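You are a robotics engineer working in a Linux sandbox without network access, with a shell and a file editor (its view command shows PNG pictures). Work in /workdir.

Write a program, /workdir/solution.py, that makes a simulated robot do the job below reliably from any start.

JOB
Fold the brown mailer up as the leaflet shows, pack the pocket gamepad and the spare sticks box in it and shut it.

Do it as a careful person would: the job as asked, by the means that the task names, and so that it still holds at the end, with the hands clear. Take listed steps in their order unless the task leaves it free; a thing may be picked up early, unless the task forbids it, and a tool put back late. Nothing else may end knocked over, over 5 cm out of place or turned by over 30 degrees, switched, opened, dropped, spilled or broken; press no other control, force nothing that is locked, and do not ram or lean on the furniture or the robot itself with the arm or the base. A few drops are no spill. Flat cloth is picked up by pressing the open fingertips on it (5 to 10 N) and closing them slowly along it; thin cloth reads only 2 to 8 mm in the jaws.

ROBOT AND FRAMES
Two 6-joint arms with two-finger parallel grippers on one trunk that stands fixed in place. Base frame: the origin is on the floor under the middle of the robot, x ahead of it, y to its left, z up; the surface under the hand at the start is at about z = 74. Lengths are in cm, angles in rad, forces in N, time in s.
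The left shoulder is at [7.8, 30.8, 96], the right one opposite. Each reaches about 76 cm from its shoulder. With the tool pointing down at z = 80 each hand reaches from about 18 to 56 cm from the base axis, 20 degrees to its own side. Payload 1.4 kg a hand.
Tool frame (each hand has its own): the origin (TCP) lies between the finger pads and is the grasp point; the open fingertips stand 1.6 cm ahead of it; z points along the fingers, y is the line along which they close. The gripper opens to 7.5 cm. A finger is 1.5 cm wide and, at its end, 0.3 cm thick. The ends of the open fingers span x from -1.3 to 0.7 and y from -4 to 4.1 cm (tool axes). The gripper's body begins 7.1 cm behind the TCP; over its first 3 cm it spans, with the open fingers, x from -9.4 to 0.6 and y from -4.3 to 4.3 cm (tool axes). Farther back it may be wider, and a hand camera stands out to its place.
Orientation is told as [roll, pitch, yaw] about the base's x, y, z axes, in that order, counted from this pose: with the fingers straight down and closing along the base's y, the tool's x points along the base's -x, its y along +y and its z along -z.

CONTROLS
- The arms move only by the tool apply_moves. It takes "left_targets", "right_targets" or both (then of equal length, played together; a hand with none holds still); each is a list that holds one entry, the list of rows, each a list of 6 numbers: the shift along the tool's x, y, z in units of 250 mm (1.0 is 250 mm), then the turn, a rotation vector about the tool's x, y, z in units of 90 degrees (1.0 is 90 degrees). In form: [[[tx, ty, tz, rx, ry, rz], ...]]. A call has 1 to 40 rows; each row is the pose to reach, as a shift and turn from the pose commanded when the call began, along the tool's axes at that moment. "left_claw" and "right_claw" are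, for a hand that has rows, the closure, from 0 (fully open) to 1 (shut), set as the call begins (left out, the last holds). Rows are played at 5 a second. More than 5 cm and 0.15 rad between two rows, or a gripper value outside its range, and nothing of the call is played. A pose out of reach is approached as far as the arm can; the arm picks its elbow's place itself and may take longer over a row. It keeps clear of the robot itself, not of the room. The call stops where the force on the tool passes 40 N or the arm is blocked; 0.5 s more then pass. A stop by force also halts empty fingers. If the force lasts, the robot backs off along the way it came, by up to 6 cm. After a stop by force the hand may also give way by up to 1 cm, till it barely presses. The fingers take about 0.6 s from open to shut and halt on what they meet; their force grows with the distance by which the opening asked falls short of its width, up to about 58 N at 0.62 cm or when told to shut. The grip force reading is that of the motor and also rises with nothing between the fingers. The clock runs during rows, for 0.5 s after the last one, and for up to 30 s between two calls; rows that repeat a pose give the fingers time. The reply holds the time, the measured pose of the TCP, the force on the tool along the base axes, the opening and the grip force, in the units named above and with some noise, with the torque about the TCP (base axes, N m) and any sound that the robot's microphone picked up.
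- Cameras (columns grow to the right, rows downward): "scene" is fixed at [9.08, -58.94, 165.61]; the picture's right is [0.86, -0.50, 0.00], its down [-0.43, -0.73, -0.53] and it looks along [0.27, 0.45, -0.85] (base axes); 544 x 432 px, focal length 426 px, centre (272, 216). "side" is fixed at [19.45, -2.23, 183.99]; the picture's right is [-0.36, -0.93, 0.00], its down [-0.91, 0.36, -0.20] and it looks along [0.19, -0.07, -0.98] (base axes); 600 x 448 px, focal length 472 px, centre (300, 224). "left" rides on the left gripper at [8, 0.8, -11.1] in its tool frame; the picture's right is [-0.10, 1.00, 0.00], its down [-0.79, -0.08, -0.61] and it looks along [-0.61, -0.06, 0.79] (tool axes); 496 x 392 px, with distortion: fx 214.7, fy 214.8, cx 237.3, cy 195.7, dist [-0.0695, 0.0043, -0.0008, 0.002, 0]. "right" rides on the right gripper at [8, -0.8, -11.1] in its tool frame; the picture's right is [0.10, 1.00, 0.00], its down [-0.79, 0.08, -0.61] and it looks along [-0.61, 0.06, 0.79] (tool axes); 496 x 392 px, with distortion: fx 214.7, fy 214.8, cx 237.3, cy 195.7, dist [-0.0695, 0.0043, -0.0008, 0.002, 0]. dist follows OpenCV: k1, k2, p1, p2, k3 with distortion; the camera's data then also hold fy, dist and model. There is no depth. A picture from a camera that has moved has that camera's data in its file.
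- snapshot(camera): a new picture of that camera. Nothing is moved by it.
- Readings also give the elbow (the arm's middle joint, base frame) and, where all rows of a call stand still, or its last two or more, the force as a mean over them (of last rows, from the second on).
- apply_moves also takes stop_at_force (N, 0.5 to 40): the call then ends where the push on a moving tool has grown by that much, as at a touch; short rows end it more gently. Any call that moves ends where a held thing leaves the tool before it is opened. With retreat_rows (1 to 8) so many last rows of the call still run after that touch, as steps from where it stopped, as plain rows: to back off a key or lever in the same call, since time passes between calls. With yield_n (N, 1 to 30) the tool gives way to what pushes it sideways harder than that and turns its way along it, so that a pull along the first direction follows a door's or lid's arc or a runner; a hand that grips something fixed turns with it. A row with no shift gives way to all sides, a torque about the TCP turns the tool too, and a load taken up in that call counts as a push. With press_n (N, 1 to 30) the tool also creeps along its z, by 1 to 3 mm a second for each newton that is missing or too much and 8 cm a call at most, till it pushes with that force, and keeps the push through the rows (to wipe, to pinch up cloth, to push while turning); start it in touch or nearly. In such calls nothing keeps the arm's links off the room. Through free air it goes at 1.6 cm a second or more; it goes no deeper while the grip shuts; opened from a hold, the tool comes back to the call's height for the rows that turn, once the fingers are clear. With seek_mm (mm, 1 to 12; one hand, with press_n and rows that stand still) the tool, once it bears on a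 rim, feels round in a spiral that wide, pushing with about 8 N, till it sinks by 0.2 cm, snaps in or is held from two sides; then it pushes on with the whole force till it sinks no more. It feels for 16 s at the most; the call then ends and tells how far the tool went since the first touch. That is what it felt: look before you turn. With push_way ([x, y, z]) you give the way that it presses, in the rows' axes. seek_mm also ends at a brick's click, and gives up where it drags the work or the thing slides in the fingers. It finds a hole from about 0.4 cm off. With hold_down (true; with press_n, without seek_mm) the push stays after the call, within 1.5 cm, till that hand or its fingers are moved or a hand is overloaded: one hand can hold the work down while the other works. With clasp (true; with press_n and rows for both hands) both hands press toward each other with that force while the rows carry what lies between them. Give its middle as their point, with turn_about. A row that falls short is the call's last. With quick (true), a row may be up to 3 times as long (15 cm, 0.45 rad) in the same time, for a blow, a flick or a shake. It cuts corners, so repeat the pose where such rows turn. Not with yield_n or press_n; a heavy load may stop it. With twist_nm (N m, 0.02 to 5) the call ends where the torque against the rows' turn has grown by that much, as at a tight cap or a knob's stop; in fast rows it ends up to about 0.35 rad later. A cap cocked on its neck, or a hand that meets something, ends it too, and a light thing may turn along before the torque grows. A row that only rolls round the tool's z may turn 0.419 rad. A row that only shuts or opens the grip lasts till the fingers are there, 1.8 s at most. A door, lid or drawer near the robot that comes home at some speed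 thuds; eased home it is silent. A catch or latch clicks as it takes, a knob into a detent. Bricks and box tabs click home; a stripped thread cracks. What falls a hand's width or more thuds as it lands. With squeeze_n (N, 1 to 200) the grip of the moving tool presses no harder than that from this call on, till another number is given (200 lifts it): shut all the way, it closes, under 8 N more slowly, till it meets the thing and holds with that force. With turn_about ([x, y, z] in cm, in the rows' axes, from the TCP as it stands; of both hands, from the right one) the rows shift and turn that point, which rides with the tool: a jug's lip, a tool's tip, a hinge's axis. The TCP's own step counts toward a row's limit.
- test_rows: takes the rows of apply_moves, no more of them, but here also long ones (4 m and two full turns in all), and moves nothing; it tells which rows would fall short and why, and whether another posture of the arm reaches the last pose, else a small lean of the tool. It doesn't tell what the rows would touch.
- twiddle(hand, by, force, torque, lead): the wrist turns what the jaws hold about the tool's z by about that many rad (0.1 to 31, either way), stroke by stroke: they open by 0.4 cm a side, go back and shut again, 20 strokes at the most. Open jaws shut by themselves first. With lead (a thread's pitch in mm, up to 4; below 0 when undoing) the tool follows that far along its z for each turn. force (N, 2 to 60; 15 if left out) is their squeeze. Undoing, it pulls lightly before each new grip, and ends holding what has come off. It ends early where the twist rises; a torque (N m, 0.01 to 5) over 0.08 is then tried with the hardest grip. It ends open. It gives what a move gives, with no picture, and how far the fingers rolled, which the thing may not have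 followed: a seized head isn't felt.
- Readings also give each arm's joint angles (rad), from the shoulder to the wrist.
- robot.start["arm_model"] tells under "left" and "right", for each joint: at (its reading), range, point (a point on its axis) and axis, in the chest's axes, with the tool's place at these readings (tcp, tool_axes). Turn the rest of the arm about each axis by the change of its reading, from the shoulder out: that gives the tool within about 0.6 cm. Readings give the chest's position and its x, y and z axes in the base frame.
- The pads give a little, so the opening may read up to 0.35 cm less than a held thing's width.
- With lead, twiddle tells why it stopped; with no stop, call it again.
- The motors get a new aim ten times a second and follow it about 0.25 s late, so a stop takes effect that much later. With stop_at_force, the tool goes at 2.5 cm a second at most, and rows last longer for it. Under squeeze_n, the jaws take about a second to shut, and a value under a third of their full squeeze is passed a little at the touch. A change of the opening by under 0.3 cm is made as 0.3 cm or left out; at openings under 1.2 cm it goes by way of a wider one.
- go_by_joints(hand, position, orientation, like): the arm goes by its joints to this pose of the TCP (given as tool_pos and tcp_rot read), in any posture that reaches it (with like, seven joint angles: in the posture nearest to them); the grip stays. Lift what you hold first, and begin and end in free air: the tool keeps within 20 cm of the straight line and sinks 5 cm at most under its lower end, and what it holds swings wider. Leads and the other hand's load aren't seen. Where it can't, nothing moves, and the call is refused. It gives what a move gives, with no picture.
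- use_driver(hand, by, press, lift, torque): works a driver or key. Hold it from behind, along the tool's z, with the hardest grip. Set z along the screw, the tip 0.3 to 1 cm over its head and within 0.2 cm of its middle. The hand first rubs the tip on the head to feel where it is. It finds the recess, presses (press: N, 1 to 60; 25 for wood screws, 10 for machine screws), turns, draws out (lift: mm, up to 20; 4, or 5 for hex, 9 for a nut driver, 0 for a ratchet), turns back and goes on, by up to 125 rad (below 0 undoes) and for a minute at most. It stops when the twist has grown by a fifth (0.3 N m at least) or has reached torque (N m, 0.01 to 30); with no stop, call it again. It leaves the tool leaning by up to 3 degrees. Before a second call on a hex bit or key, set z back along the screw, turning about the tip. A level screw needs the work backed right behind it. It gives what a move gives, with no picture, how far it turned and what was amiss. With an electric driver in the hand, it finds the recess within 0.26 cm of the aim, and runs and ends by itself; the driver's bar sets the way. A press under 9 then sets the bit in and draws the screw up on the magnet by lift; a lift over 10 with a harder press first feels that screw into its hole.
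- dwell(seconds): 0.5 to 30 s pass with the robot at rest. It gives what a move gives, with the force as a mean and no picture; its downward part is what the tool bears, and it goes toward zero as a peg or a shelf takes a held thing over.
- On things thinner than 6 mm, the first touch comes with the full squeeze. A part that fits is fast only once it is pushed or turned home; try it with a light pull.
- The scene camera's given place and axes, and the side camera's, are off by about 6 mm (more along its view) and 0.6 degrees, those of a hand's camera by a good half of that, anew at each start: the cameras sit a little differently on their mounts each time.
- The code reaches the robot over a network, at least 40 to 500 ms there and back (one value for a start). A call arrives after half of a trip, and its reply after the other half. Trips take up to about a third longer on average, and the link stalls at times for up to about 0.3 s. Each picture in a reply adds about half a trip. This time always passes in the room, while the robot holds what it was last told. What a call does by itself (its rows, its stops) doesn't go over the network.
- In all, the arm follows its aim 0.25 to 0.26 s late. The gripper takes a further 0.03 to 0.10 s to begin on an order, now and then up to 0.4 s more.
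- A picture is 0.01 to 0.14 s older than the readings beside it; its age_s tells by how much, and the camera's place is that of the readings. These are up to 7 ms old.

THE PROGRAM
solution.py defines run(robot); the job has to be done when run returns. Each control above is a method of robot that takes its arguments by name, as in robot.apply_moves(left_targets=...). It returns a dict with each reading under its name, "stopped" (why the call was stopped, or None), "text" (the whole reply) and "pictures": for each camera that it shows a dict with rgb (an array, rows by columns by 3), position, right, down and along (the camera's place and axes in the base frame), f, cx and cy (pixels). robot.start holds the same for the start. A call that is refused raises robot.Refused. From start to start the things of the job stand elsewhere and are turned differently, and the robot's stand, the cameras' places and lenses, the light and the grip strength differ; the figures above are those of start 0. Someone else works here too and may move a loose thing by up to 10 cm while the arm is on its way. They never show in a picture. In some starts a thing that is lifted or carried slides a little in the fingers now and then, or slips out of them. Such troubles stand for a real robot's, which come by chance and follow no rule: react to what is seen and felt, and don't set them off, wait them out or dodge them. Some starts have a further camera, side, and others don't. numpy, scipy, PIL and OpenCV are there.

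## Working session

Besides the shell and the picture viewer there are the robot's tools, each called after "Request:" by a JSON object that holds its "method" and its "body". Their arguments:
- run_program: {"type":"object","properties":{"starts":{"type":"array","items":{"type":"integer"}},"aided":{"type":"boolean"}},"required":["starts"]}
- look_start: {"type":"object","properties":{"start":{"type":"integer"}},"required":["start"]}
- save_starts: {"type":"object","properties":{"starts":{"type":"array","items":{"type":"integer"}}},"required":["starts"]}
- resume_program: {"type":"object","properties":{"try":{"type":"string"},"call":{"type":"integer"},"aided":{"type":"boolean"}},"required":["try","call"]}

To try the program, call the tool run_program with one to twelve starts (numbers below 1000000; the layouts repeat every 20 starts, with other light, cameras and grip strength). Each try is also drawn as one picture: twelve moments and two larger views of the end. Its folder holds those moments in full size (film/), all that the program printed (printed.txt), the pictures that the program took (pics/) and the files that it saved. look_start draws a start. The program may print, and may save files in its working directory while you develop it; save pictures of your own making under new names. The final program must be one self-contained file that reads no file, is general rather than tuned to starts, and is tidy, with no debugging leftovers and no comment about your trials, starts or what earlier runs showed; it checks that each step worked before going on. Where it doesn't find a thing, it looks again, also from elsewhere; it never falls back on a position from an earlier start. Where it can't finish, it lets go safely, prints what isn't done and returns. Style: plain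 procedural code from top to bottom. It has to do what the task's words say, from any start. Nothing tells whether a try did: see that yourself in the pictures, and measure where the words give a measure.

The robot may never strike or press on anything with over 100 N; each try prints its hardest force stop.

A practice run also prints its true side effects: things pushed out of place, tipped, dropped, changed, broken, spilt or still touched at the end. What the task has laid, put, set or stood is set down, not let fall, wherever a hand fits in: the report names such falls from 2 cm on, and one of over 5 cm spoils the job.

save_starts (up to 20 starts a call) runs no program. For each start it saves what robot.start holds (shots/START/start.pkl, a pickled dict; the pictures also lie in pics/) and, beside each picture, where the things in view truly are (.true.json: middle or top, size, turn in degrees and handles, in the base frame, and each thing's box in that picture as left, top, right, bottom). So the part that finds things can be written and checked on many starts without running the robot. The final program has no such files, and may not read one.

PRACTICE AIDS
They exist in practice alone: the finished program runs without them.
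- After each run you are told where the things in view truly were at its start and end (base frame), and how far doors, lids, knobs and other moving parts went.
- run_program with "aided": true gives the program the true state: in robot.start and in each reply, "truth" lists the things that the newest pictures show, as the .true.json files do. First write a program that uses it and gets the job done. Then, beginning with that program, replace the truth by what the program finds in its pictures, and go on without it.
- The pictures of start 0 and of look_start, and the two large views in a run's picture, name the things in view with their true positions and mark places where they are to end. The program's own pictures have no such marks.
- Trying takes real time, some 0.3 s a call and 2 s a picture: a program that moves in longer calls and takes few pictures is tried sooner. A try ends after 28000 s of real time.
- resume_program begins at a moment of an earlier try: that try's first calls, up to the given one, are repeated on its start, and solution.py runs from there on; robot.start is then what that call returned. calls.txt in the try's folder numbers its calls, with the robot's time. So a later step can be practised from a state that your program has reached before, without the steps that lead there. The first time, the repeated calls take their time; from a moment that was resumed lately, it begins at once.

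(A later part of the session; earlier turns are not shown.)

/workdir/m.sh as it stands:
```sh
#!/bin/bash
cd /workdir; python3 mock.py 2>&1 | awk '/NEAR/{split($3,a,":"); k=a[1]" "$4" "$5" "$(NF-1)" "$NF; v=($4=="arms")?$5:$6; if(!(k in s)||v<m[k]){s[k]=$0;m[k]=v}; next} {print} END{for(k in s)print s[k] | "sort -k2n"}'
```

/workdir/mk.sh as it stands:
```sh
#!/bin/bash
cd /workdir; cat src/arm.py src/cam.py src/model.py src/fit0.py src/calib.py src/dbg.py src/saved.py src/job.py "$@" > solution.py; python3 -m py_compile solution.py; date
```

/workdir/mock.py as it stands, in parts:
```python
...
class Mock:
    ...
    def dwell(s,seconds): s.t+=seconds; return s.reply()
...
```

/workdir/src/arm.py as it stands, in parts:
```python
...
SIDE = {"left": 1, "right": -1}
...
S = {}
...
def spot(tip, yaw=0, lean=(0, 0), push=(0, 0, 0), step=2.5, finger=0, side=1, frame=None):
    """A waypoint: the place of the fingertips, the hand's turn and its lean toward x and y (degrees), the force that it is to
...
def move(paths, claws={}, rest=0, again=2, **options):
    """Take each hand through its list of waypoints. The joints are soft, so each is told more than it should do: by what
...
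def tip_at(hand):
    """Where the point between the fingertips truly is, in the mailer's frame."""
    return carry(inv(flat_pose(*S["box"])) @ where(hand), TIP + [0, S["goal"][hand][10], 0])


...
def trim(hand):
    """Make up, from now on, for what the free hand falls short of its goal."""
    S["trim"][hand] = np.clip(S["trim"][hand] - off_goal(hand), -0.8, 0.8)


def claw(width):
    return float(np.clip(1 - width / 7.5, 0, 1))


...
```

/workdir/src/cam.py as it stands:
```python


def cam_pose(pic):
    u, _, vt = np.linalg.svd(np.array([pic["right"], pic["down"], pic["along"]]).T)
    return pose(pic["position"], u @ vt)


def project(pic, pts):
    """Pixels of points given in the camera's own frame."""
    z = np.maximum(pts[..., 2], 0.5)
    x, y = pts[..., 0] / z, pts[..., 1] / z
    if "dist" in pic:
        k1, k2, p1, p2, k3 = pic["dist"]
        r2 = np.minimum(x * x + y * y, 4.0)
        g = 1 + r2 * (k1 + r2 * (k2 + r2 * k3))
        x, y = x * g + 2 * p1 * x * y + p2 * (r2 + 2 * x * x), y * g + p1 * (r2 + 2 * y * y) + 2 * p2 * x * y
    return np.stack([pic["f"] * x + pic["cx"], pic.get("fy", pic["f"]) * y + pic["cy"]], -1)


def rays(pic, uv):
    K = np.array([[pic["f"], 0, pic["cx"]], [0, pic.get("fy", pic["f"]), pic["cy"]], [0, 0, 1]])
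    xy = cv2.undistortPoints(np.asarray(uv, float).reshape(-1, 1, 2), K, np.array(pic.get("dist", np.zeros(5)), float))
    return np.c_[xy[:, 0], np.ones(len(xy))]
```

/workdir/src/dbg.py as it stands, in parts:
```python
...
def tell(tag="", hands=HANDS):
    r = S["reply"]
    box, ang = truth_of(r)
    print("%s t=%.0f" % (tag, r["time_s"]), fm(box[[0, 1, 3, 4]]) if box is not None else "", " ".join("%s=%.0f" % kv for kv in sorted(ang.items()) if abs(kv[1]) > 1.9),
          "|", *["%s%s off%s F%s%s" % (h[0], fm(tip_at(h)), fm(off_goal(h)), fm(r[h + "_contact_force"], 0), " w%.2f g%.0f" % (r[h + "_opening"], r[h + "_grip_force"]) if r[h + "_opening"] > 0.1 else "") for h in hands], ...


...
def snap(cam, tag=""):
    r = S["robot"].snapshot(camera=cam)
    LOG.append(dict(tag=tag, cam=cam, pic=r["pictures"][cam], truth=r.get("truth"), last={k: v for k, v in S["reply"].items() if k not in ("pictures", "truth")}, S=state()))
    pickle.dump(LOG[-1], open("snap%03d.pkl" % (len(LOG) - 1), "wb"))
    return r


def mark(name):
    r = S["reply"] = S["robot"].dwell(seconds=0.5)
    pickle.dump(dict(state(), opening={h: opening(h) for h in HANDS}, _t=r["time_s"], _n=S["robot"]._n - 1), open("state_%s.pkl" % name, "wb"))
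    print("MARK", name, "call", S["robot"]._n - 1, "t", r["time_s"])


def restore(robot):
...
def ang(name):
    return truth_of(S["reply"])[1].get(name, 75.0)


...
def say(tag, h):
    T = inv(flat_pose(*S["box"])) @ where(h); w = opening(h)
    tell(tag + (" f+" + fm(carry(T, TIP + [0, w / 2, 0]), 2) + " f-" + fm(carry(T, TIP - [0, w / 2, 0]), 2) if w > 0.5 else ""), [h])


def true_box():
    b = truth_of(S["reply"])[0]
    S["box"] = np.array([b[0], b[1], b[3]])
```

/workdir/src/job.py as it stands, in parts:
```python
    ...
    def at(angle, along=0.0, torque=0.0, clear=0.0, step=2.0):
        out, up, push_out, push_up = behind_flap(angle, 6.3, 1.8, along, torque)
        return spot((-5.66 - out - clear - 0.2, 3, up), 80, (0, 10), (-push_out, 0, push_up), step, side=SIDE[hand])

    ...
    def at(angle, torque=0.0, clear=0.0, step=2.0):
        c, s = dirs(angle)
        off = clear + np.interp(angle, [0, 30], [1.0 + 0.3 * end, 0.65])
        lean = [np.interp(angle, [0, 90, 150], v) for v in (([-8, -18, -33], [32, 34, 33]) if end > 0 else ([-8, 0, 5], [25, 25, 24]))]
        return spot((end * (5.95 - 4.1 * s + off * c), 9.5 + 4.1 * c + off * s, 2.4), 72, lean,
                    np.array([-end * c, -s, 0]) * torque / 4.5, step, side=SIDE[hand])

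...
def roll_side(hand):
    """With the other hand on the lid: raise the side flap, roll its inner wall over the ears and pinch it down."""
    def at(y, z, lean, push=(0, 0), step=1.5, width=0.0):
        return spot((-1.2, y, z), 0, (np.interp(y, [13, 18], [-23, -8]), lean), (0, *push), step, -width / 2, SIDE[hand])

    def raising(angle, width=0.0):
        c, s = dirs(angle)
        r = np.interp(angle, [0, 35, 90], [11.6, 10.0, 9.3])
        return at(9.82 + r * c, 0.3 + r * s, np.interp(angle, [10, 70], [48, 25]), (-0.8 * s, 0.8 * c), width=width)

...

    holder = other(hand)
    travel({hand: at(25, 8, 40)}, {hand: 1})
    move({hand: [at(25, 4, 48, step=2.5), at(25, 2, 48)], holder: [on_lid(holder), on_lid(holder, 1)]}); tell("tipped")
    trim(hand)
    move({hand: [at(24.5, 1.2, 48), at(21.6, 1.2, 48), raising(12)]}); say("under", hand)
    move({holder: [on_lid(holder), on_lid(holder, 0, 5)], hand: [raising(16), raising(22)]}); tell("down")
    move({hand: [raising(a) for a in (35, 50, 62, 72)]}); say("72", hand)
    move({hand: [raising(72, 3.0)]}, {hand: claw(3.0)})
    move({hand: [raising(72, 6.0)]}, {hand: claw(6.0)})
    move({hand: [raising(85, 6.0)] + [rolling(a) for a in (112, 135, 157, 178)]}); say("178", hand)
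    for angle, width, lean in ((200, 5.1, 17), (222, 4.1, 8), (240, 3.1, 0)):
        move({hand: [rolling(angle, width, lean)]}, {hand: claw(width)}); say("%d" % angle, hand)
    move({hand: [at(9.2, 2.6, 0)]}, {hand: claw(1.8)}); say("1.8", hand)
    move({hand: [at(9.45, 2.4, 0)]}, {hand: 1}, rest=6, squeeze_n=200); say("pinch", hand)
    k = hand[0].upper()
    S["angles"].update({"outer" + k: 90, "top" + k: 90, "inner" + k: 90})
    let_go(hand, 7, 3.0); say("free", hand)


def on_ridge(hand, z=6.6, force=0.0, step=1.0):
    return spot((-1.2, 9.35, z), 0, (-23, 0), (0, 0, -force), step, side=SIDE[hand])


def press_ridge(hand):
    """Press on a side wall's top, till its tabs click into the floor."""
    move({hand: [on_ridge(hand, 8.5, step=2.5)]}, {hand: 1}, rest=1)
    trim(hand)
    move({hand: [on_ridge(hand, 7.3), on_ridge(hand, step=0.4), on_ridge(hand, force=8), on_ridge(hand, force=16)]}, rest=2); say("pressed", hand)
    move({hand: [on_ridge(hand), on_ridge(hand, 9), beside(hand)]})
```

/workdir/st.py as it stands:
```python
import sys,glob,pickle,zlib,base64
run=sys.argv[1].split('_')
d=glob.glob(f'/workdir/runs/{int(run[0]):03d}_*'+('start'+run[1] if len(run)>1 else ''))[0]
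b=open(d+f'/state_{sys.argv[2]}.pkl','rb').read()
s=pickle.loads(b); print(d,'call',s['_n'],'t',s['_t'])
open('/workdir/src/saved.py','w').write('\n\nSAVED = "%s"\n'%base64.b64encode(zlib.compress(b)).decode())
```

Request:
{"method": "resume_program", "body": {"try": "034_start12", "call": 96, "aided": true}}

```text
start 12: the program ran to its end; ended at 432 s after 130 calls; force stops 0; side effects: none; picture: runs/045_start12/film.png
truly, at the start (base frame, cm): brown mailer middle [32.8, -0.5, 74.1], turned -87.0 degrees; pocket gamepad middle [43.8, 21.8, 74.8], turned -158.0 degrees; brown mailer inside top [33.2, -0.5, 74.3], turned -87.0 degrees; spare sticks box middle [45.4, -32.0, 75.0], turned -119.0 degrees; brown mailer right wall top middle [33.5, -17.0, 74.1], turned to 0.0 degrees (shut 90.0, open 0.0); brown mailer right inner wall middle [33.6, -20.4, 74.1], turned to 0.0 degrees (shut 90.0, open 0.0); brown mailer left wall top middle [32.0, 15.9, 74.1], turned to 0.0 degrees (shut 90.0, open 0.0); brown mailer right outer wall middle [33.3, -13.5, 74.1], turned to -0.0 degrees (shut 90.0, open 0.0); brown mailer left inner wall middle [31.9, 19.4, 74.1], turned to 0.0 degrees (shut 90.0, open 0.0); brown mailer left outer wall middle [32.2, 12.5, 74.1], turned to -0.0 degrees (shut 90.0, open 0.0); brown mailer left back ear middle [40.9, 11.8, 74.1], turned to 0.0 degrees (shut 90.0, open 0.0); brown mailer right back ear middle [41.9, -12.1, 74.1], turned to 0.0 degrees (shut 90.0, open 0.0); brown mailer right front ear middle [24.6, -12.9, 74.1], turned to -0.0 degrees (shut 90.0, open 0.0); brown mailer left front ear middle [23.6, 11.1, 74.1], turned to -0.0 degrees (shut 90.0, open 0.0); brown mailer left lid wing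 middle [49.8, 11.3, 74.1], turned to 0.0 degrees (shut 90.0, open 0.0); brown mailer right lid wing middle [50.7, -10.8, 74.1], turned to 0.0 degrees (shut 90.0, open 0.0)
truly, at the end (base frame, cm): brown mailer middle [35.5, -2.1, 74.1], turned -87.0 degrees; pocket gamepad middle [47.0, 22.2, 74.8], turned -156.0 degrees; brown mailer inside top [35.9, -2.1, 74.3], turned -87.0 degrees; spare sticks box middle [45.4, -32.0, 75.0], turned -119.0 degrees; brown mailer right inner wall middle [36.4, -16.7, 79.5], turned to 63.1 degrees (shut 90.0, open 0.0); brown mailer left wall top middle [34.7, 11.8, 79.3], turned to 37.6 degrees (shut 90.0, open 0.0); brown mailer right lid wing middle [43.1, -12.7, 85.9], turned to 12.3 degrees (shut 90.0, open 0.0); brown mailer left inner wall middle [34.8, 9.3, 81.3], turned to 59.1 degrees (shut 90.0, open 0.0); brown mailer right wall top middle [36.5, -18.1, 76.6], turned to 36.2 degrees (shut 90.0, open 0.0); brown mailer left lid wing middle [42.2, 9.3, 85.8], turned to -0.5 degrees (shut 90.0, open 0.0); brown mailer left outer wall middle [34.8, 9.8, 76.5], turned to 48.9 degrees (shut 90.0, open 0.0); brown mailer right outer wall middle [36.3, -14.9, 75.2], turned to 19.6 degrees (shut 90.0, open 0.0); brown mailer left front ear middle [31.3, 7.5, 77.5], turned to 80.9 degrees (shut 90.0, open 0.0); brown mailer right front ear middle [32.3, -12.9, 77.5], turned to 64.8 degrees (shut 90.0, open 0.0); brown mailer right back ear middle [39.7, -11.5, 77.5], turned to 87.7 degrees (shut 90.0, open 0.0); brown mailer left back ear middle [38.6, 7.6, 77.5], turned to 89.4 degrees (shut 90.0, open 0.0)
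truly, parts that move: brown mailer right wall top turns from 90 (shut) to 0 (open) degrees: 0 at the start, 0 to 70.6 on the way, 36.2 at the end; brown mailer right inner wall turns from 90 (shut) to 0 (open) degrees: 0 at the start, -0.1 to 110.2 on the way, 63.1 at the end; brown mailer left wall top turns from 90 (shut) to 0 (open) degrees: 0 at the start, -0.8 to 73 on the way, 37.6 at the end; brown mailer right outer wall turns from 90 (shut) to 0 (open) degrees: -0 at the start, -0 to 90.4 on the way, 19.6 at the end; brown mailer left inner wall turns from 90 (shut) to 0 (open) degrees: 0 at the start, 0 to 111.2 on the way, 59.1 at the end; brown mailer left outer wall turns from 90 (shut) to 0 (open) degrees: -0 at the start, -0.3 to 90.4 on the way, 48.9 at the end; brown mailer left back ear turns from 90 (shut) to 0 (open) degrees: 0 at the start, -6.6 to 158.8 on the way, 89.4 at the end; brown mailer right back ear turns from 90 (shut) to 0 (open) degrees: 0 at the start, -6.6 to 154.7 on the way, 87.7 at the end
=89 backR=88 frontR=81 innerL=59 innerR=9 outerL=50 outerR=19 topL=38 topR=10 | l(5.6,8.4,11.4) off(0.0,0.6,-0.1) F(-2,2,10) w0.23 g59 r(-0.9,-20.0,4.3) off(0.4,-0.4,0.1) F(2,-3,-1)
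72 t=396 (37.5,-1.3,3.0,0.0) backL=89 backR=88 frontR=84 innerL=59 innerR=6 outerL=50 outerR=67 topL=38 topR=7 | r(-0.4,-12.9,9.7) off(0.8,-0.1,0.4) F(5,-1,0)
178 f+(-0.77,-5.86,6.70) f-(-0.34,-11.39,4.39) t=401 (37.5,-1.3,3.0,0.0) backL=89 backR=90 front=80 frontR=92 innerL=59 innerR=45 outerR=90 topL=38 topR=56 | r(-0.8,-5.9,6.7) off(0.5,-0.7,-0.3) F(1,-2,4) w6.01 g0
200 f+(-0.64,-5.81,5.39) f-(-0.44,-10.72,3.96) t=402 (37.5,-1.3,3.0,0.0) backL=89 backR=90 front=80 frontR=92 innerL=59 innerR=49 outerR=90 topL=38 topR=71 | r(-0.6,-5.8,5.4) off(0.6,-0.6,0.1) F(-1,-2,3) w5.12 g1
222 f+(-0.15,-7.76,4.04) f-(-0.32,-11.72,3.62) t=404 (37.8,-1.4,4.0,0.0) backL=89 backR=89 front=80 frontR=89 innerL=59 innerR=90 outerR=89 topL=38 topR=70 wingR=8 | r(-0.1,-7.7,4.0) off(1.1,-1.7,0.3) F(-0,-4,3) w3.99 g4
240 f+(0.45,-8.40,3.51) f-(0.01,-11.51,3.43) t=405 (38.1,-1.5,7.0,0.0) backL=89 backR=90 front=81 frontR=90 innerL=59 innerR=105 outerR=90 topL=38 topR=69 wingL=-4 wingR=18 | r(0.4,-8.4,3.5) off(1.7,-1.4,0.7) F(-2,-8,4) w3.14 g10
move cut short: stopped in row 2 (right hand): the held thing left the tool; the commanded pose is now the measured one
1.8 f+(1.13,-8.31,3.71) f-(0.92,-9.97,3.58) t=408 (38.1,-1.5,11.0,1.0) backL=89 backR=89 front=81 frontR=89 innerL=59 innerR=110 lid=5 outerR=90 topL=38 topR=64 wingL=-5 wingR=35 | r(1.0,-9.1,3.6) off(2.2,0.1,1.0) F(1,-7,7) w1.68 g49
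pinch f+(1.11,-8.41,3.62) f-(0.90,-10.07,3.49) t=410 (38.1,-1.5,11.0,0.0) backL=89 backR=90 front=81 frontR=90 innerL=59 innerR=110 lid=5 outerR=90 topL=38 topR=64 wingL=-5 wingR=36 | r(1.0,-9.2,3.6) off(2.2,0.3,1.2) F(-0,-4,6) w1.68 g48
free f+(-2.22,-7.95,8.80) f-(-2.17,-10.92,8.83) t=413 (36.7,-1.8,3.0,0.0) backL=89 backR=88 frontR=82 innerL=59 innerR=65 lid=7 outerL=49 outerR=55 topL=38 topR=37 wingR=13 | r(-2.2,-9.4,8.8) off(-0.0,-0.2,-0.0) F(1,-0,-2) w2.97 g0
pressed t=417 (35.4,-1.6,-2.0,0.0) backL=89 backR=88 frontR=57 innerL=59 innerR=86 lid=10 outerR=4 topL=38 topR=44 tuck=-4 wingL=4 wingR=5 | r(-3.4,-11.4,3.6) off(-2.1,-2.2,-3.0) F(3,-1,5)
sideR t=431 (35.5,-2.1,3.0,0.0) backL=89 backR=88 frontL=81 frontR=65 innerL=59 innerR=63 outerL=49 outerR=20 topL=38 topR=36 wingR=12 | l(-2.2,22.3,13.6) off(-0.4,0.2,-0.4) F(2,-1,-1) w7.49 g0 r(-0.5,-23.0,14.2) off(0.7,0.0,0.2) F(-2,0,-0)
MARK sideR call 130 t 432.3
```

```bash
cd /workdir && cut -c1-260 runs/045_start12/printed.txt
```

```text
down t=174 (36.1,-1.3,1.0,0.0) back=41 front=17 | r(-13.5,-3.2,0.4) off(-1.1,-0.2,0.1) F(-4,1,1)
50 t=176 (36.5,-1.4,3.0,0.0) back=41 front=45 | r(-11.0,-3.6,3.1) off(-0.6,-0.6,-0.1) F(-5,-2,-3)
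142 t=178 (36.6,-1.4,3.0,0.0) back=41 front=137 frontL=-4 frontR=-4 | r(-2.2,-3.0,3.4) off(0.4,0.0,0.3) F(-9,-2,8)
held t=189 (36.6,-1.4,4.0,0.0) back=41 front=138 frontL=-6 frontR=-6 | r(-2.1,-3.1,3.3) off(0.4,-0.1,0.3) F(-7,-2,7)
free t=192 (36.6,-1.4,4.0,0.0) back=41 front=82 | r(-8.0,-2.7,10.7) off(0.4,0.3,0.2) F(0,0,-3)
front t=198 (36.7,-1.4,3.0,0.0) front=82 | l(-0.2,16.3,9.9) off(-0.2,0.3,-0.1) F(1,-0,-1) r(-4.9,-16.9,13.2) off(0.1,0.1,0.2) F(-0,0,-2)
MARK front call 14 t 199.5
over t=208 (36.8,-1.6,3.0,0.0) back=41 | r(19.2,-9.5,11.9) off(-0.4,0.2,0.2) F(3,-0,1)
down t=210 (36.8,-1.6,3.0,0.0) back=42 | r(18.7,-10.0,8.9) off(0.4,-0.2,-0.3) F(8,1,1)
begun t=213 (36.8,-1.6,3.0,0.0) back=54 | r(15.9,-10.0,11.1) off(0.2,-0.2,-0.4) F(11,1,2)
91 t=215 (36.8,-1.6,3.0,0.0) back=89 lid=4 | r(5.6,-9.9,14.1) off(-0.1,-0.1,-0.5) F(5,2,-0)
119 t=216 (36.8,-1.6,3.0,0.0) lid=5 | r(-0.9,-9.9,12.5) off(0.2,-0.2,-0.4) F(7,1,1)
147 t=218 (36.8,-1.6,3.0,0.0) lid=15 | r(-5.5,-9.9,8.3) off(0.8,-0.2,0.1) F(4,0,2)
held t=229 (36.8,-1.6,3.0,0.0) backL=-7 backR=-7 lid=12 | r(-5.7,-9.9,8.2) off(0.6,-0.2,0.1) F(3,1,0)
free t=232 (36.8,-1.6,3.0,0.0) back=80 front=82 | r(11.6,-9.9,18.7) off(0.6,-0.1,-0.5) F(2,1,0)
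back t=236 (36.8,-1.7,3.0,0.0) back=80 front=82 | l(0.1,17.6,5.5) off(0.5,-0.2,0.2) F(1,0,-1) r(11.6,-9.9,18.7) off(0.6,-0.1,-0.5) F(4,2,1)
MARK back call 29 t 237.1
gripped t=244 (36.9,-1.9,3.0,0.0) back=88 lid=3 | l(5.5,7.9,11.6) off(0.0,0.1,0.1) F(3,-1,0) w0.23 g60
held t=245 (36.9,-1.9,3.0,0.0) back=88 lid=3 | l(5.6,7.9,11.6) off(0.1,0.1,0.1) F(2,2,12) w0.23 g58
80 t=250 (36.6,-1.8,2.0,0.0) back=88 backR=78 lid=3 wingL=2 | r(2.1,-11.0,2.3) off(0.1,-0.1,-0.1) F(3,-2,-2)
150 t=255 (37.0,-2.0,4.0,0.0) back=88 backR=155 front=81 lid=3 | r(3.4,-6.1,2.5) off(-0.0,0.1,0.1) F(0,-1,2)
free t=256 (37.0,-2.0,4.0,0.0) back=88 backR=88 lid=3 | r(2.9,-13.1,2.6) off(0.2,0.0,0.2) F(-2,1,2)
80 t=262 (37.1,-2.1,5.0,0.0) back=88 backR=88 front=84 frontR=86 lid=2 | r(-1.9,-10.7,2.7) off(0.1,0.1,0.3) F(-2,-3,1)
150 t=267 (36.9,-1.9,3.0,0.0) back=88 backR=88 front=76 frontR=144 lid=2 | r(-3.6,-6.5,2.3) off(-0.1,-0.3,-0.1) F(2,-1,-1)
free t=269 (36.9,-1.9,3.0,0.0) back=88 backR=88 frontR=81 lid=2 | r(-2.7,-13.1,2.3) off(0.0,0.0,-0.1) F(3,1,-0)
earsR t=277 (36.8,-2.0,4.0,0.0) backR=88 frontR=81 | l(5.4,15.6,18.2) off(0.0,-0.1,0.3) F(-0,-1,-2) w7.49 g0 r(-1.9,-19.0,7.1) off(0.1,0.0,0.1) F(0,0,-2)
MARK earsR call 52 t 278.0
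gripped t=289 (36.9,-2.0,4.0,0.0) back=87 backR=88 frontR=81 lid=3 | r(5.6,-7.8,11.4) off(0.1,-0.0,-0.1) F(3,-0,0) w0.23 g59
held t=290 (36.8,-1.9,3.0,0.0) back=88 backR=88 frontR=81 lid=2 | r(5.5,-7.9,11.4) off(0.0,-0.1,-0.1) F(2,-0,8) w0.23 g59
80 t=300 (36.7,-2.0,4.0,0.0) back=88 backL=71 backR=88 frontR=81 lid=2 | l(2.4,11.0,2.5) off(0.4,0.2,0.1) F(4,2,-2)
150 t=305 (36.8,-1.9,3.0,0.0) back=88 backL=159 backR=88 front=76 frontR=81 lid=2 | l(3.8,6.4,2.5) off(0.3,0.3,0.1) F(-2,2,2)
free t=307 (36.8,-1.9,3.0,0.0) back=88 backL=90 backR=88 frontR=81 lid=2 | l(3.2,13.1,2.8) off(0.5,-0.0,0.4) F(-2,-0,-1)
80 t=313 (36.9,-1.9,3.0,0.0) back=88 backL=90 backR=88 front=88 frontL=79 lid=2 | l(-2.2,10.8,2.4) off(-0.1,-0.0,0.0) F(-3,1,1)
150 t=318 (36.8,-2.0,4.0,0.0) back=88 backL=90 backR=88 front=76 frontL=144 frontR=81 lid=2 | l(-3.5,6.2,2.3) off(-0.0,-0.0,-0.1) F(-0,2,2)
free t=319 (36.8,-2.0,4.0,0.0) back=88 backL=90 backR=88 frontL=81 frontR=81 | l(-2.5,13.0,2.5) off(0.2,-0.1,0.1) F(3,-1,-3)
front in t=328 (36.9,-1.9,3.0,0.0) back=89 backL=90 backR=88 front=92 frontL=81 frontR=81 | l(-7.3,8.2,4.6) off(-0.7,0.2,0.1) F(-5,2,2)
earsL t=332 (36.9,-1.9,3.0,0.0) back=89 backR=88 frontR=81 | l(-2.1,22.4,13.9) off(-0.3,0.2,-0.1) F(-2,-0,0) r(5.6,-7.8,11.3) off(-0.1,-0.0,-0.2) F(1,-1,8) w0.23 g59
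MARK earsL call 75 t 333.5
tipped t=337 (37.5,-1.9,3.0,8.0) back=83 backR=88 frontL=81 frontR=81 outerR=2 | l(-1.6,25.0,1.8) off(-0.4,-0.1,-0.2) F(0,-1,3) r(5.7,-8.8,12.9) off(0.2,-0.0,-0.1) F(-2,1,-1) w0.23 g59
under t=339 (37.8,-2.6,3.0,7.0) back=84 backL=90 backR=88 frontL=81 frontR=81 innerL=3 outerL=5 outerR=2 topL=4 | l(-1.2,20.9,2.7) off(-0.0,0.3,0.1) F(-1,2,-1)
down t=340 (37.6,-2.2,2.0,0.0) back=90 backL=90 backR=88 frontL=81 frontR=81 innerL=11 outerL=16 topL=12 | l(-0.9,20.1,4.4) off(0.3,0.4,0.1) F(1,3,-1) r(5.8,-8.2,11.4) off(0.3,-0.4,-0.1) F(-2,-2,7) w0.23 g59
72 t=343 (37.6,-2.2,2.0,0.0) back=90 backL=90 backR=88 frontL=84 frontR=81 innerL=6 outerL=68 topL=7 | l(-0.6,12.9,9.7) off(0.6,0.2,0.3) F(5,1,-1)
178 f+(-0.55,11.53,4.30) f-(-1.00,6.01,6.63) t=348 (37.6,-2.2,2.0,0.0) back=90 backL=90 backR=88 front=80 frontL=92 innerL=50 outerL=90 topL=53 | l(-1.0,6.0,6.6) off(0.2,0.9,-0.3) F(-0,2,5) w6.01 g0
200 f+(-0.71,10.66,3.80) f-(-0.97,5.75,5.23) t=349 (37.6,-2.2,2.0,0.0) back=90 backL=90 backR=88 front=80 frontL=94 innerL=52 outerL=90 topL=68 | l(-1.0,5.8,5.2) off(0.2,0.5,-0.1) F(-2,1,2) w5.12 g1
222 f+(-0.68,10.35,3.46) f-(-0.79,6.28,4.03) t=350 (37.6,-2.2,2.0,0.0) back=90 backL=90 backR=88 front=80 frontL=89 innerL=67 outerL=88 topL=73 | l(-0.8,6.3,4.0) off(0.4,0.3,0.3) F(-2,1,3) w4.12 g0
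240 f+(-0.69,10.13,3.19) f-(-0.69,6.99,3.23) t=351 (37.6,-2.2,2.0,0.0) back=90 backL=90 backR=88 front=81 frontL=89 innerL=85 outerL=89 topL=71 | l(-0.7,7.0,3.2) off(0.5,0.0,0.4) F(-1,0,3) w3.14 g0
1.8 f+(-0.77,9.71,3.10) f-(-0.78,7.99,3.13) t=353 (37.6,-2.1,2.0,0.0) back=90 backL=90 backR=88 front=81 frontL=89 innerL=99 outerL=89 topL=69 | l(-0.8,8.9,3.1) off(0.4,-0.3,0.5) F(1,-3,-0) w1.72 g2
pinch f+(-0.81,9.66,3.02) f-(-0.82,8.84,3.03) t=355 (37.6,-2.1,2.0,0.0) back=90 backL=90 backR=88 front=82 frontL=90 innerL=111 outerL=90 topL=69 | l(-0.8,9.3,3.0) off(0.4,-0.2,0.6) F(0,-2,0) w0.82 g59
free f+(-3.27,10.93,9.03) f-(-3.27,7.89,9.02) t=357 (37.2,-2.0,3.0,0.0) back=89 backL=90 backR=88 front=82 frontL=81 innerL=62 outerL=55 topL=39 | l(-3.3,9.4,9.0) off(0.4,0.1,0.2) F(3,-2,-2) w3.04 g0
pressed t=362 (37.3,-2.0,2.0,0.0) back=89 backL=90 backR=88 front=82 frontL=82 innerL=76 outerL=49 topL=42 | l(-1.4,9.2,6.8) off(-0.1,-0.1,0.2) F(-0,-1,22)
sideL t=371 (37.2,-2.0,2.0,0.0) backL=90 backR=88 frontL=81 frontR=81 innerL=60 outerL=50 topL=38 | l(-1.6,22.2,14.3) off(0.2,0.1,0.3) F(0,0,-1) r(5.5,-15.3,17.9) off(0.3,0.2,-0.0) F(-0,1,-2) w7.49 g0
MARK sideL call 99 t 372.6
gripped t=382 (37.3,-1.8,2.0,0.0) back=88 backL=90 frontL=81 innerL=59 lid=3 outerL=50 topL=38 | l(5.5,8.1,11.4) off(-0.0,0.3,-0.1) F(4,-1,-0) w0.23 g59
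held t=384 (37.3,-1.8,2.0,0.0) back=88 backL=90 frontL=81 innerL=59 lid=2 outerL=50 topL=38 | l(5.5,8.0,11.4) off(0.0,0.2,-0.1) F(2,1,9) w0.23 g59
tipped t=390 (37.8,-1.7,3.0,9.0) back=82 backL=90 frontL=81 innerL=59 outerL=50 topL=38 | l(5.6,9.2,12.9) off(0.1,0.4,-0.1) F(4,-0,1) w0.23 g59 r(-1.7,-24.9,1.8) off(-0.5,0.1,-0.2) F(-1,1,2)
under t=392 (38.1,-1.3,3.0,8.0) back=83 backL=90 frontR=81 innerL=59 innerR=4 outerL=50 outerR=6 topL=38 topR=4 | r(-0.6,-20.9,2.9) off(0.6,-0.3,0.3) F(3,-3,-2)
down t=393 (37.6,-1.3,3.0,0.0) backL=89 backR=88 frontR=81 innerL=59 innerR=9 outerL=50 outerR=19 topL=38 topR=10 | l(5.6,8.4,11.4) off(0.0,0.6,-0.1) F(-2,2,10) w0.23 g59 r(-0.9,-20.0,4.3) off(0.4,-0.4,0.1) F(2,-3,-1)
72 t=396 (37.5,-1.3,3.0,0.0) backL=89 backR=88 frontR=84 innerL=59 innerR=6 outerL=50 outerR=67 topL=38 topR=7 | r(-0.4,-12.9,9.7) off(0.8,-0.1,0.4) F(5,-1,0)
178 f+(-0.77,-5.86,6.70) f-(-0.34,-11.39,4.39) t=401 (37.5,-1.3,3.0,0.0) backL=89 backR=90 front=80 frontR=92 innerL=59 innerR=45 outerR=90 topL=38 topR=56 | r(-0.8,-5.9,6.7) off(0.5,-0.7,-0.3) F(1,-2,4) w6.01 g0
200 f+(-0.64,-5.81,5.39) f-(-0.44,-10.72,3.96) t=402 (37.5,-1.3,3.0,0.0) backL=89 backR=90 front=80 frontR=92 innerL=59 innerR=49 outerR=90 topL=38 topR=71 | r(-0.6,-5.8,5.4) off(0.6,-0.6,0.1) F(-1,-2,3) w5.12 g1
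222 f+(-0.15,-7.76,4.04) f-(-0.32,-11.72,3.62) t=404 (37.8,-1.4,4.0,0.0) backL=89 backR=89 front=80 frontR=89 innerL=59 innerR=90 outerR=89 topL=38 topR=70 wingR=8 | r(-0.1,-7.7,4.0) off(1.1,-1.7,0.3) F(-0,-4,3) w3.99 g4
240 f+(0.45,-8.40,3.51) f-(0.01,-11.51,3.43) t=405 (38.1,-1.5,7.0,0.0) backL=89 backR=90 front=81 frontR=90 innerL=59 innerR=105 outerR=90 topL=38 topR=69 wingL=-4 wingR=18 | r(0.4,-8.4,3.5) off(1.7,-1.4,0.7) F(-2,-8,4) w3.14 g10
move cut short: stopped in row 2 (right hand): the held thing left the tool; the commanded pose is now the measured one
1.8 f+(1.13,-8.31,3.71) f-(0.92,-9.97,3.58) t=408 (38.1,-1.5,11.0,1.0) backL=89 backR=89 front=81 frontR=89 innerL=59 innerR=110 lid=5 outerR=90 topL=38 topR=64 wingL=-5 wingR=35 | r(1.0,-9.1,3.6) off(2.2,0.1,1.0) F(1,-7,7) w1.68 g49
pinch f+(1.11,-8.41,3.62) f-(0.90,-10.07,3.49) t=410 (38.1,-1.5,11.0,0.0) backL=89 backR=90 front=81 frontR=90 innerL=59 innerR=110 lid=5 outerR=90 topL=38 topR=64 wingL=-5 wingR=36 | r(1.0,-9.2,3.6) off(2.2,0.3,1.2) F(-0,-4,6) w1.68 g48
free f+(-2.22,-7.95,8.80) f-(-2.17,-10.92,8.83) t=413 (36.7,-1.8,3.0,0.0) backL=89 backR=88 frontR=82 innerL=59 innerR=65 lid=7 outerL=49 outerR=55 topL=38 topR=37 wingR=13 | r(-2.2,-9.4,8.8) off(-0.0,-0.2,-0.0) F(1,-0,-2) w2.97 g0
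pressed t=417 (35.4,-1.6,-2.0,0.0) backL=89 backR=88 frontR=57 innerL=59 innerR=86 lid=10 outerR=4 topL=38 topR=44 tuck=-4 wingL=4 wingR=5 | r(-3.4,-11.4,3.6) off(-2.1,-2.2,-3.0) F(3,-1,5)
sideR t=431 (35.5,-2.1,3.0,0.0) backL=89 backR=88 frontL=81 frontR=65 innerL=59 innerR=63 outerL=49 outerR=20 topL=38 topR=36 wingR=12 | l(-2.2,22.3,13.6) off(-0.4,0.2,-0.4) F(2,-1,-1) w7.49 g0 r(-0.5,-23.0,14.2) off(0.7,0.0,0.2) F(-2,0,-0)
MARK sideR call 130 t 432.3
```

View /workdir/runs/045_start12/film.png

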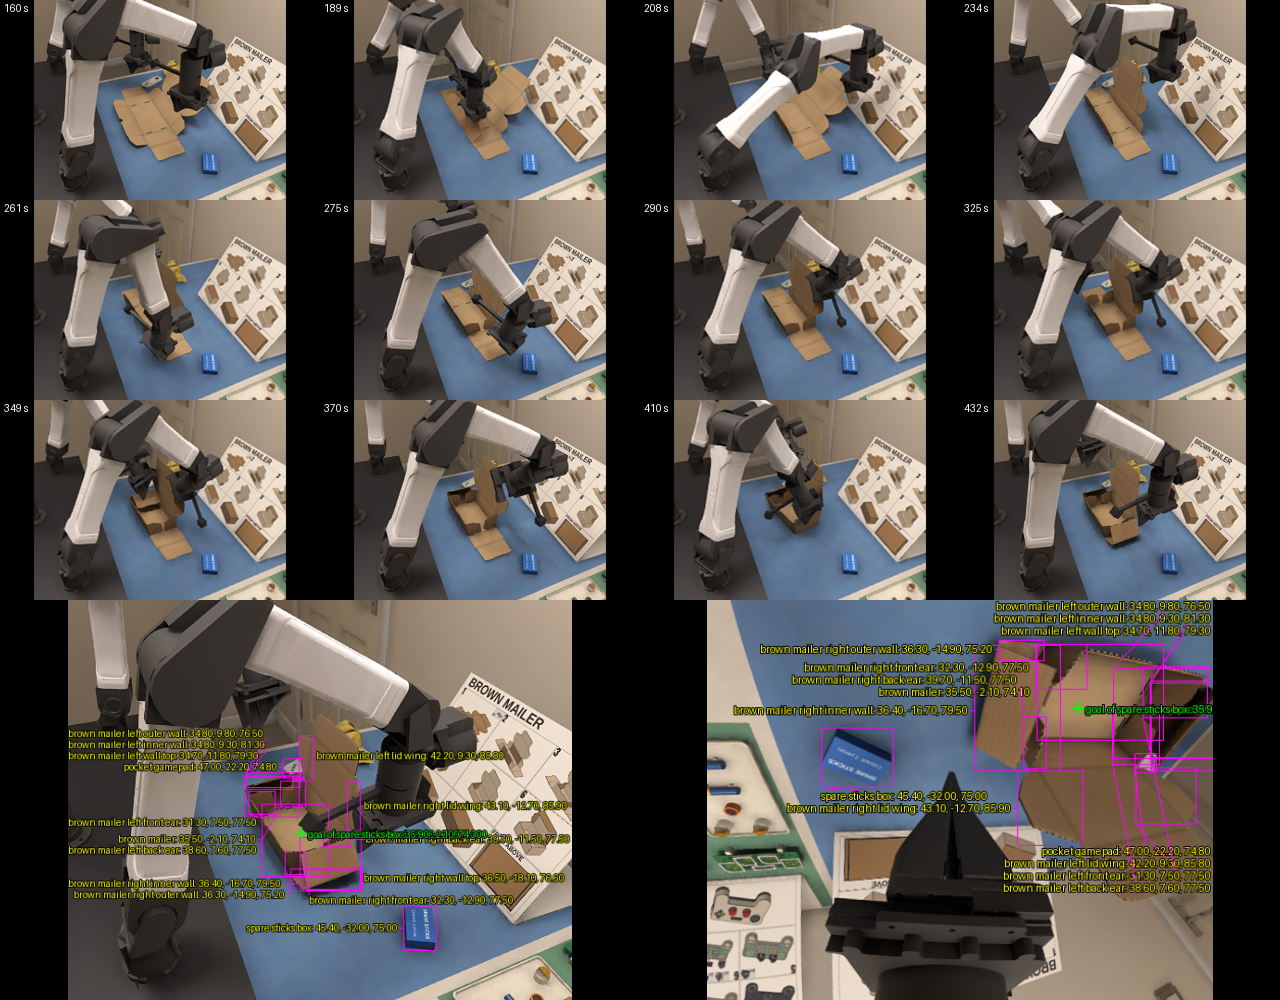

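```bash
cd /workdir && cut -c1-240 runs/042_start12/printed.txt | tail -18; echo; cut -c1-240 runs/043_start12/printed.txt; echo; cut -c1-240 runs/044_start12/printed.txt; cat geo.py
```

```text
MARK held call 8 t 436.7
tipped t=439 (37.8,-2.5,3.0,6.0) back=84 backL=85 frontL=82 innerL=19 wingL=2 | l(5.3,9.0,12.8) off(-0.2,0.2,-0.2) F(3,-1,-2) w0.23 g59 r(-1.3,-24.9,2.0) off(-0.1,0.1,0.0) F(-3,2,1)
move cut short: stopped in row 4 (right hand): the force on the tool passed its limit at 40 N (the readings are from after the stop); the commanded pose is now the measured one
under t=440 (37.8,-2.4,4.0,6.0) back=84 backL=85 frontL=82 frontR=84 | r(-1.4,-22.5,0.4) off(0.0,0.0,0.0) F(1,-1,0)
down t=442 (38.2,-1.8,4.0,0.0) back=89 backL=85 backR=86 frontL=82 frontR=84 innerR=11 outerR=13 topR=12 wingL=2 | l(5.6,8.5,11.5) off(0.0,0.7,-0.0) F(-1,5,9) w0.23 g59 r(-0.9,-20.4,4.2) off(0.3,-0.7,-0.1) F(-1,-4,1)
72 t=445 (38.1,-1.8,4.0,0.0) back=89 backL=85 backR=86 frontL=82 frontR=84 innerR=8 outerR=56 topR=30 wingL=2 | r(-1.0,-12.7,9.6) off(0.2,0.0,0.2) F(3,-2,-1)
open f+(-1.09,-12.51,9.45) f-(-0.55,-17.94,6.94) t=447 (38.1,-1.8,4.0,0.0) back=89 backL=85 backR=87 frontL=82 frontR=84 innerR=5 outerR=62 topR=24 wingL=2 | r(-1.1,-12.5,9.4) off(0.1,0.3,0.1) F(0,-1,3) w6.01 g0
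135 f+(-1.30,-7.26,9.09) f-(-0.78,-12.69,6.68) t=449 (38.1,-1.8,4.0,0.0) back=89 backL=85 backR=90 frontL=82 frontR=90 innerR=10 outerR=90 topR=35 wingL=2 | r(-1.3,-7.2,9.1) off(-0.1,-0.1,-0.2) F(-2,-3,2) w5.97 g0
178 f+(-1.27,-5.82,6.60) f-(-0.85,-11.34,4.26) t=450 (38.1,-1.8,4.0,0.0) back=89 backL=85 backR=90 front=82 frontR=90 innerR=27 outerR=90 topR=73 wingL=2 | r(-1.3,-5.8,6.6) off(-0.0,-0.7,-0.4) F(-0,-3,4) w6.01 g0
200 f+(-1.12,-5.39,5.26) f-(-0.81,-10.29,3.80) t=452 (38.1,-1.8,4.0,0.0) back=89 backL=85 backR=90 front=83 frontR=90 innerR=39 outerR=90 topR=80 wingL=2 | r(-1.1,-5.4,5.3) off(0.1,-0.2,-0.0) F(0,-1,3) w5.12 g0
222 f+(-1.02,-6.03,3.89) f-(-0.91,-10.11,3.32) t=453 (38.1,-1.9,4.0,0.0) back=89 backL=85 backR=89 front=84 frontR=89 innerR=52 outerR=89 topR=89 wingL=2 | r(-1.0,-6.0,3.9) off(0.2,-0.0,0.1) F(-3,-1,3) w4.12 g1
240 f+(-1.06,-6.99,2.84) f-(-1.07,-10.13,2.86) t=454 (38.1,-1.9,4.0,0.0) back=89 backL=85 backR=89 front=84 frontR=89 innerR=70 outerR=89 topR=90 | r(-1.1,-7.0,2.8) off(0.1,-0.0,0.0) F(-2,-2,2) w3.14 g1
MARK 240 call 20 t 455.5
move cut short: stopped in row 2 (right hand): the held thing left the tool; the commanded pose is now the measured one
1.8 f+(-1.12,-7.70,2.75) f-(-1.11,-9.52,2.72) t=458 (38.1,-2.1,4.0,0.0) back=89 backL=85 backR=89 front=84 frontR=89 innerR=90 outerR=89 topR=79 | r(-1.1,-8.6,2.7) off(0.1,0.6,0.1) F(1,0,1) w1.82 g1
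pinch f+(-1.03,-8.04,2.73) f-(-1.03,-9.53,2.71) t=461 (38.1,-2.1,4.0,0.0) back=89 backL=85 backR=90 front=84 frontR=90 innerR=98 outerR=90 topR=73 | r(-1.0,-8.8,2.7) off(0.1,0.7,0.3) F(-2,0,6) w1.49 g16
['time_s: 461.2', 'stops so far: 1, the hardest at 40 N']
MARK pinched call 25 t 463.1

hard f+(-1.12,-8.82,2.64) f-(-1.12,-9.68,2.64) t=465 (38.1,-2.1,4.0,0.0) back=88 backL=85 backR=90 front=84 frontR=90 innerR=107 lid=2 outerR=90 topR=73 | r(-1.1,-9.2,2.6) off(0.1,0.2,0.2) F(0,2,6) w0.86 g59
[]
MARK hard call 3 t 466.7
open f+(-1.39,-8.18,2.28) f-(-1.37,-10.33,2.30) t=468 (38.1,-2.1,4.0,0.0) back=88 backL=85 backR=90 front=84 frontR=90 innerR=106 lid=2 outerR=90 topR=73 | r(-1.4,-9.3,2.3) off(-0.3,0.0,-0.1) F(-1,-1,0) w2.15 g0
[]
free f+(-4.07,-7.51,8.98) f-(-4.06,-10.55,8.99) t=471 (38.1,-2.2,4.0,0.0) back=88 backL=85 backR=90 front=84 frontR=90 innerR=106 lid=2 outerR=90 topR=74 | r(-4.1,-9.0,9.0) off(-0.0,0.2,0.1) F(3,1,-1) w3.04 g0
side t=479 (38.0,-2.2,5.0,0.0) backL=85 backR=90 frontL=82 frontR=90 innerL=20 innerR=105 outerR=90 topR=74 wingL=7 | l(5.2,15.7,17.7) off(-0.1,-0.1,-0.2) F(-0,-0,-2) w7.49 g0 r(-1.8,-21.9,11.9) off(0.2,0.1,-0.1) F(-3,-0,0) w3.04 g0
MARK side call 13 t 479.9

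[]
touch t=484 (38.0,-2.2,5.0,0.0) back=88 backL=85 front=84 frontR=90 innerL=20 innerR=101 outerR=90 topR=78 wingL=7 | r(-1.1,-9.3,7.0) off(0.1,0.1,0.4) F(0,-0,2)
[]
press t=486 (38.0,-2.3,5.0,0.0) back=88 backL=85 front=88 frontR=90 innerL=20 innerR=96 outerR=90 topR=83 wingL=7 | r(-1.2,-9.2,6.8) off(0.0,0.2,0.2) F(1,1,8) heard: click, click
['heard: click, click']
press t=488 (38.0,-2.3,5.0,0.0) back=88 backL=85 front=88 frontR=90 innerL=20 innerR=90 outerR=90 topR=90 wingL=7 | r(-1.1,-9.2,6.7) off(0.1,0.1,0.1) F(1,0,17)
[]
press t=489 (38.0,-2.3,5.0,0.0) back=88 backL=85 front=88 frontR=90 innerL=20 innerR=86 outerR=90 topR=95 wingL=7 | r(-1.5,-9.2,6.1) off(-0.3,0.1,-0.5) F(2,1,26)
[]
up t=492 (38.0,-2.2,5.0,0.0) back=88 backL=85 front=88 frontR=90 innerL=20 innerR=86 outerR=90 topR=94 wingL=7 | r(-1.1,-8.9,9.1) off(0.0,0.4,0.1) F(0,0,-1)
[]
later t=498 (38.0,-2.2,5.0,0.0) back=88 backL=85 front=88 frontR=90 innerL=20 innerR=86 outerR=90 topR=94 wingL=7 | r(-1.0,-8.9,9.2) off(0.1,0.5,0.2) F(1,-0,-1)
MARK pressed call 9 t 499.2
import numpy as np
from scipy.spatial import ConvexHull, cKDTree
import lib0 as L
from lib0 import pose,carry,inv,fk,S,rot
def surf(V,d=0.5):
    V=np.array(V,float); out=[]
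    for t in ConvexHull(V).simplices:
        a,b,c=V[t]; n=int(max(np.linalg.norm(a-b),np.linalg.norm(a-c),np.linalg.norm(b-c))/d)+1
        i,j=np.meshgrid(np.arange(n+1),np.arange(n+1)); k=i+j<=n
        out.append(a+np.outer(i[k]/n,b-a)+np.outer(j[k]/n,c-a))
    P=np.vstack(out); _,u=np.unique(np.round(P/(d*0.8)).astype(int),axis=0,return_index=True)
    return np.vstack([P[u],V])
def box(x,y,z): return [(a,b,c) for a in x for b in y for c in z]
def cyl(ax,c,r,lo,hi):
    t=np.arange(12)*np.pi/6; o=[]
    for e in (lo,hi):
        P=np.zeros((12,3)); P[:,(ax+1)%3]=r*np.cos(t); P[:,(ax+2)%3]=r*np.sin(t); P[:,ax]=e; o.append(P+c)
    return np.vstack(o)
FING=[[(.55,0,1.6),(-.5,0,1.6),(.55,.2,1.6),(-.5,.2,1.6),(.6,0,-1),(.6,.7,-1),(-2.5,0,-1),(-2.5,.3,-1)],
      [(.6,0,-1),(.6,.7,-1),(-2.5,0,-1),(-2.5,.3,-1),(.6,0,-5.2),(.6,2.5,-5.2),(-5.6,0,-5.2),(-5.6,2.2,-5.2)],
      box((-9,.6),(0,2.5),(-5.2,-6.3))]
BODY={'plate':box((-8.6,-.3),(-4.2,4.2),(-6.8,-8.8)),'motor':cyl(2,(-4.4,0,0),2.9,-8.8,-19.3),
      'stick':box((-2,8.5),(-.5,.5),(-11.8,-12.8))}
def camera(h): return carry(pose((8.9,.8*L.SIDE[h],-12.2),rot('y',-37.6)),box((-1.25,1.25),(-1.25,1.25),(-1.25,1.25)))
L5={'j6':cyl(0,(0,0,-7.4),3,3.5,8.6),'j5':cyl(1,(0,0,0),3.1,-3.6,3.6),'neck':box((-1,4.5),(-3,3),(0,-4.5))}
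FORE={'fore':box((0,22),(-3.2,3.2),(-2.3,2.3))}
_c={}
def pieces(h,q,opening=0.0,T=None):
    N,p,a=fk(h,q)
    G=np.eye(4) if T is None else T@inv(N)
    out={}
    for k,V in enumerate(FING):
        for s in (1,-1): out['f%d%+d'%(k,s)]=(N@pose((0,s*opening/2,0),np.diag([1,s,1])),V)
    for k,V in BODY.items(): out[k]=(N,V)
    out['cam'+h[0]]=(N,camera(h))
    x=a[4]*L.SIDE[h]; y=a[3]; F=pose(p[3],np.c_[x,y,np.cross(x,y)])
    for k,V in L5.items(): out[k]=(F,V)
    x=p[2]-p[3]; x/=np.linalg.norm(x); x=L.expm(a[3]*0.2)@x
    out['fore']=(pose(p[3],np.c_[x,y,np.cross(x,y)]),FORE['fore'])
    return {k:(G@F,V) for k,(F,V) in out.items()}
def cloud(h,q,opening=0.0,T=None):
    P=[];N=[]
    for k,(F,V) in pieces(h,q,opening,T).items():
        if k not in _c: _c[k]=surf(V,0.3 if k[:2]=='f0' else 0.6)
        P.append(carry(F,_c[k])); N+=[k]*len(_c[k])
    return np.vstack(P),np.array(N)
def arm_gap(A,B):
    d,i=cKDTree(B[0]).query(A[0],distance_upper_bound=8); k=np.argmin(d)
    return (d[k],A[1][k],B[1][i[k]]) if np.isfinite(d[k]) else (8,'','')
TR=[16.0,78.5,85.3]
def trunk_gap(A,TR=TR):
    P=A[0]; d=np.hypot(np.maximum(P[:,0]-TR[0],0),np.maximum(np.maximum(TR[1]-P[:,2],P[:,2]-TR[2]),0)); k=np.argmin(d)
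    return d[k],A[1][k]
```

```bash
cd /workdir && python3 - <<'EOF'
s=open('src/job.py').read()
s=s.replace('return spot((-1.2, y, z), 0, (np.interp(y, [13, 18], [-23, -8]), lean)','return spot((-2.2, y, z), 0, (np.interp(y, [13, 18], [-22, -8]), lean)')
s=s.replace('''    move({hand: [raising(72, 3.0)]}, {hand: claw(3.0)})
    move({hand: [raising(72, 6.0)]}, {hand: claw(6.0)})
''','''    move({hand: [raising(72, 3.0)]}, {hand: claw(3.0)})
    move({hand: [raising(72, 6.0)]}, {hand: claw(6.0)}); say("open", hand)
    trim(hand)
''')
s=s.replace('''    move({hand: [at(9.45, 2.4, 0)]}, {hand: 1}, rest=6, squeeze_n=200); say("pinch", hand)
''','''    move({hand: [at(9.45, 2.4, 0)]}, {hand: 1}, rest=6, squeeze_n=200); say("pinch", hand)
    mark("pinch")
    for n, f in ((8, 8), (8, 14), (8, 20), (5, 20)):
        move({hand: [at(9.45, 2.4, 0, (0, -f))]}, {hand: 1}, rest=4, squeeze_n=n); say("drag %d %d" % (n, f), hand)
        if tip_at(hand)[2] < 1.2:
            break
''')
open('src/job.py','w').write(s)
EOF
cat > src/e18.py <<'EOF'


def look(tag):
    snap("scene"); S["reply"] = S["robot"].dwell(seconds=0.5); tell(tag); true_box()


def run(robot):
    restore(robot)
    roll_side("left"); true_box()
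    if ang("outerL") > 85:
        press_ridge("left")
    mark("pressed")
EOF
python3 st.py 45 earsL && ./mk.sh src/e18.py && ./m.sh
```

```text
/workdir/runs/045_start12 call 75 t 333.5
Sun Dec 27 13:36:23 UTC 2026
mock ok: time 35 calls 24
  NEAR 2 travel:595<roll_side:838 right card 0.1 f1-1 wingR
  NEAR 3 roll_side:839<run:880 right card 0.1 f2-1 tuck
  NEAR 4 roll_side:841<run:880 right card 0.1 f1-1 wingR
  NEAR 14 roll_side:851<run:880 left card 0.1 f1+1 frontL
  NEAR 16 roll_side:854<run:880 left trunk 1.0 caml
  NEAR 17 roll_side:854<run:880 left trunk 0.0 caml
  NEAR 20 let_go:627<roll_side:859 left trunk 0.3 caml
  NEAR 20 let_go:627<roll_side:859 right card 0.1 f2-1 tuck
```

```bash
cd /workdir && python3 - <<'EOF'
s=open('src/job.py').read()
s=s.replace('return spot((-2.2, y, z), 0, (np.interp(y, [13, 18], [-22, -8]), lean)','return spot((-3.0, y, z), 0, (np.interp(y, [13, 18], [-16, -8]), lean)')
s=s.replace('return spot((-1.2, 9.35, z), 0, (-23, 0), (0, 0, -force), step, side=SIDE[hand])','return spot((-3.0, 9.35, z), 0, (-16, 0), (0, 0, -force), step, side=SIDE[hand])')
open('src/job.py','w').write(s)
EOF
./mk.sh src/e18.py && ./m.sh
```

```text
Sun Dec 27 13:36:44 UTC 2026
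mock ok: time 35 calls 24
  NEAR 2 travel:595<roll_side:838 right card 0.1 f1-1 wingR
  NEAR 3 roll_side:839<run:880 right card 0.1 f2-1 tuck
  NEAR 4 roll_side:841<run:880 right card 0.1 f1-1 wingR
  NEAR 14 roll_side:851<run:880 left card 0.1 f1+1 frontL
  NEAR 17 roll_side:854<run:880 left trunk 0.5 caml
  NEAR 18 roll_side:854<run:880 left trunk 0.0 caml
  NEAR 20 let_go:627<roll_side:859 left trunk 1.2 caml
  NEAR 20 let_go:627<roll_side:859 right card 0.1 f2-1 tuck
```

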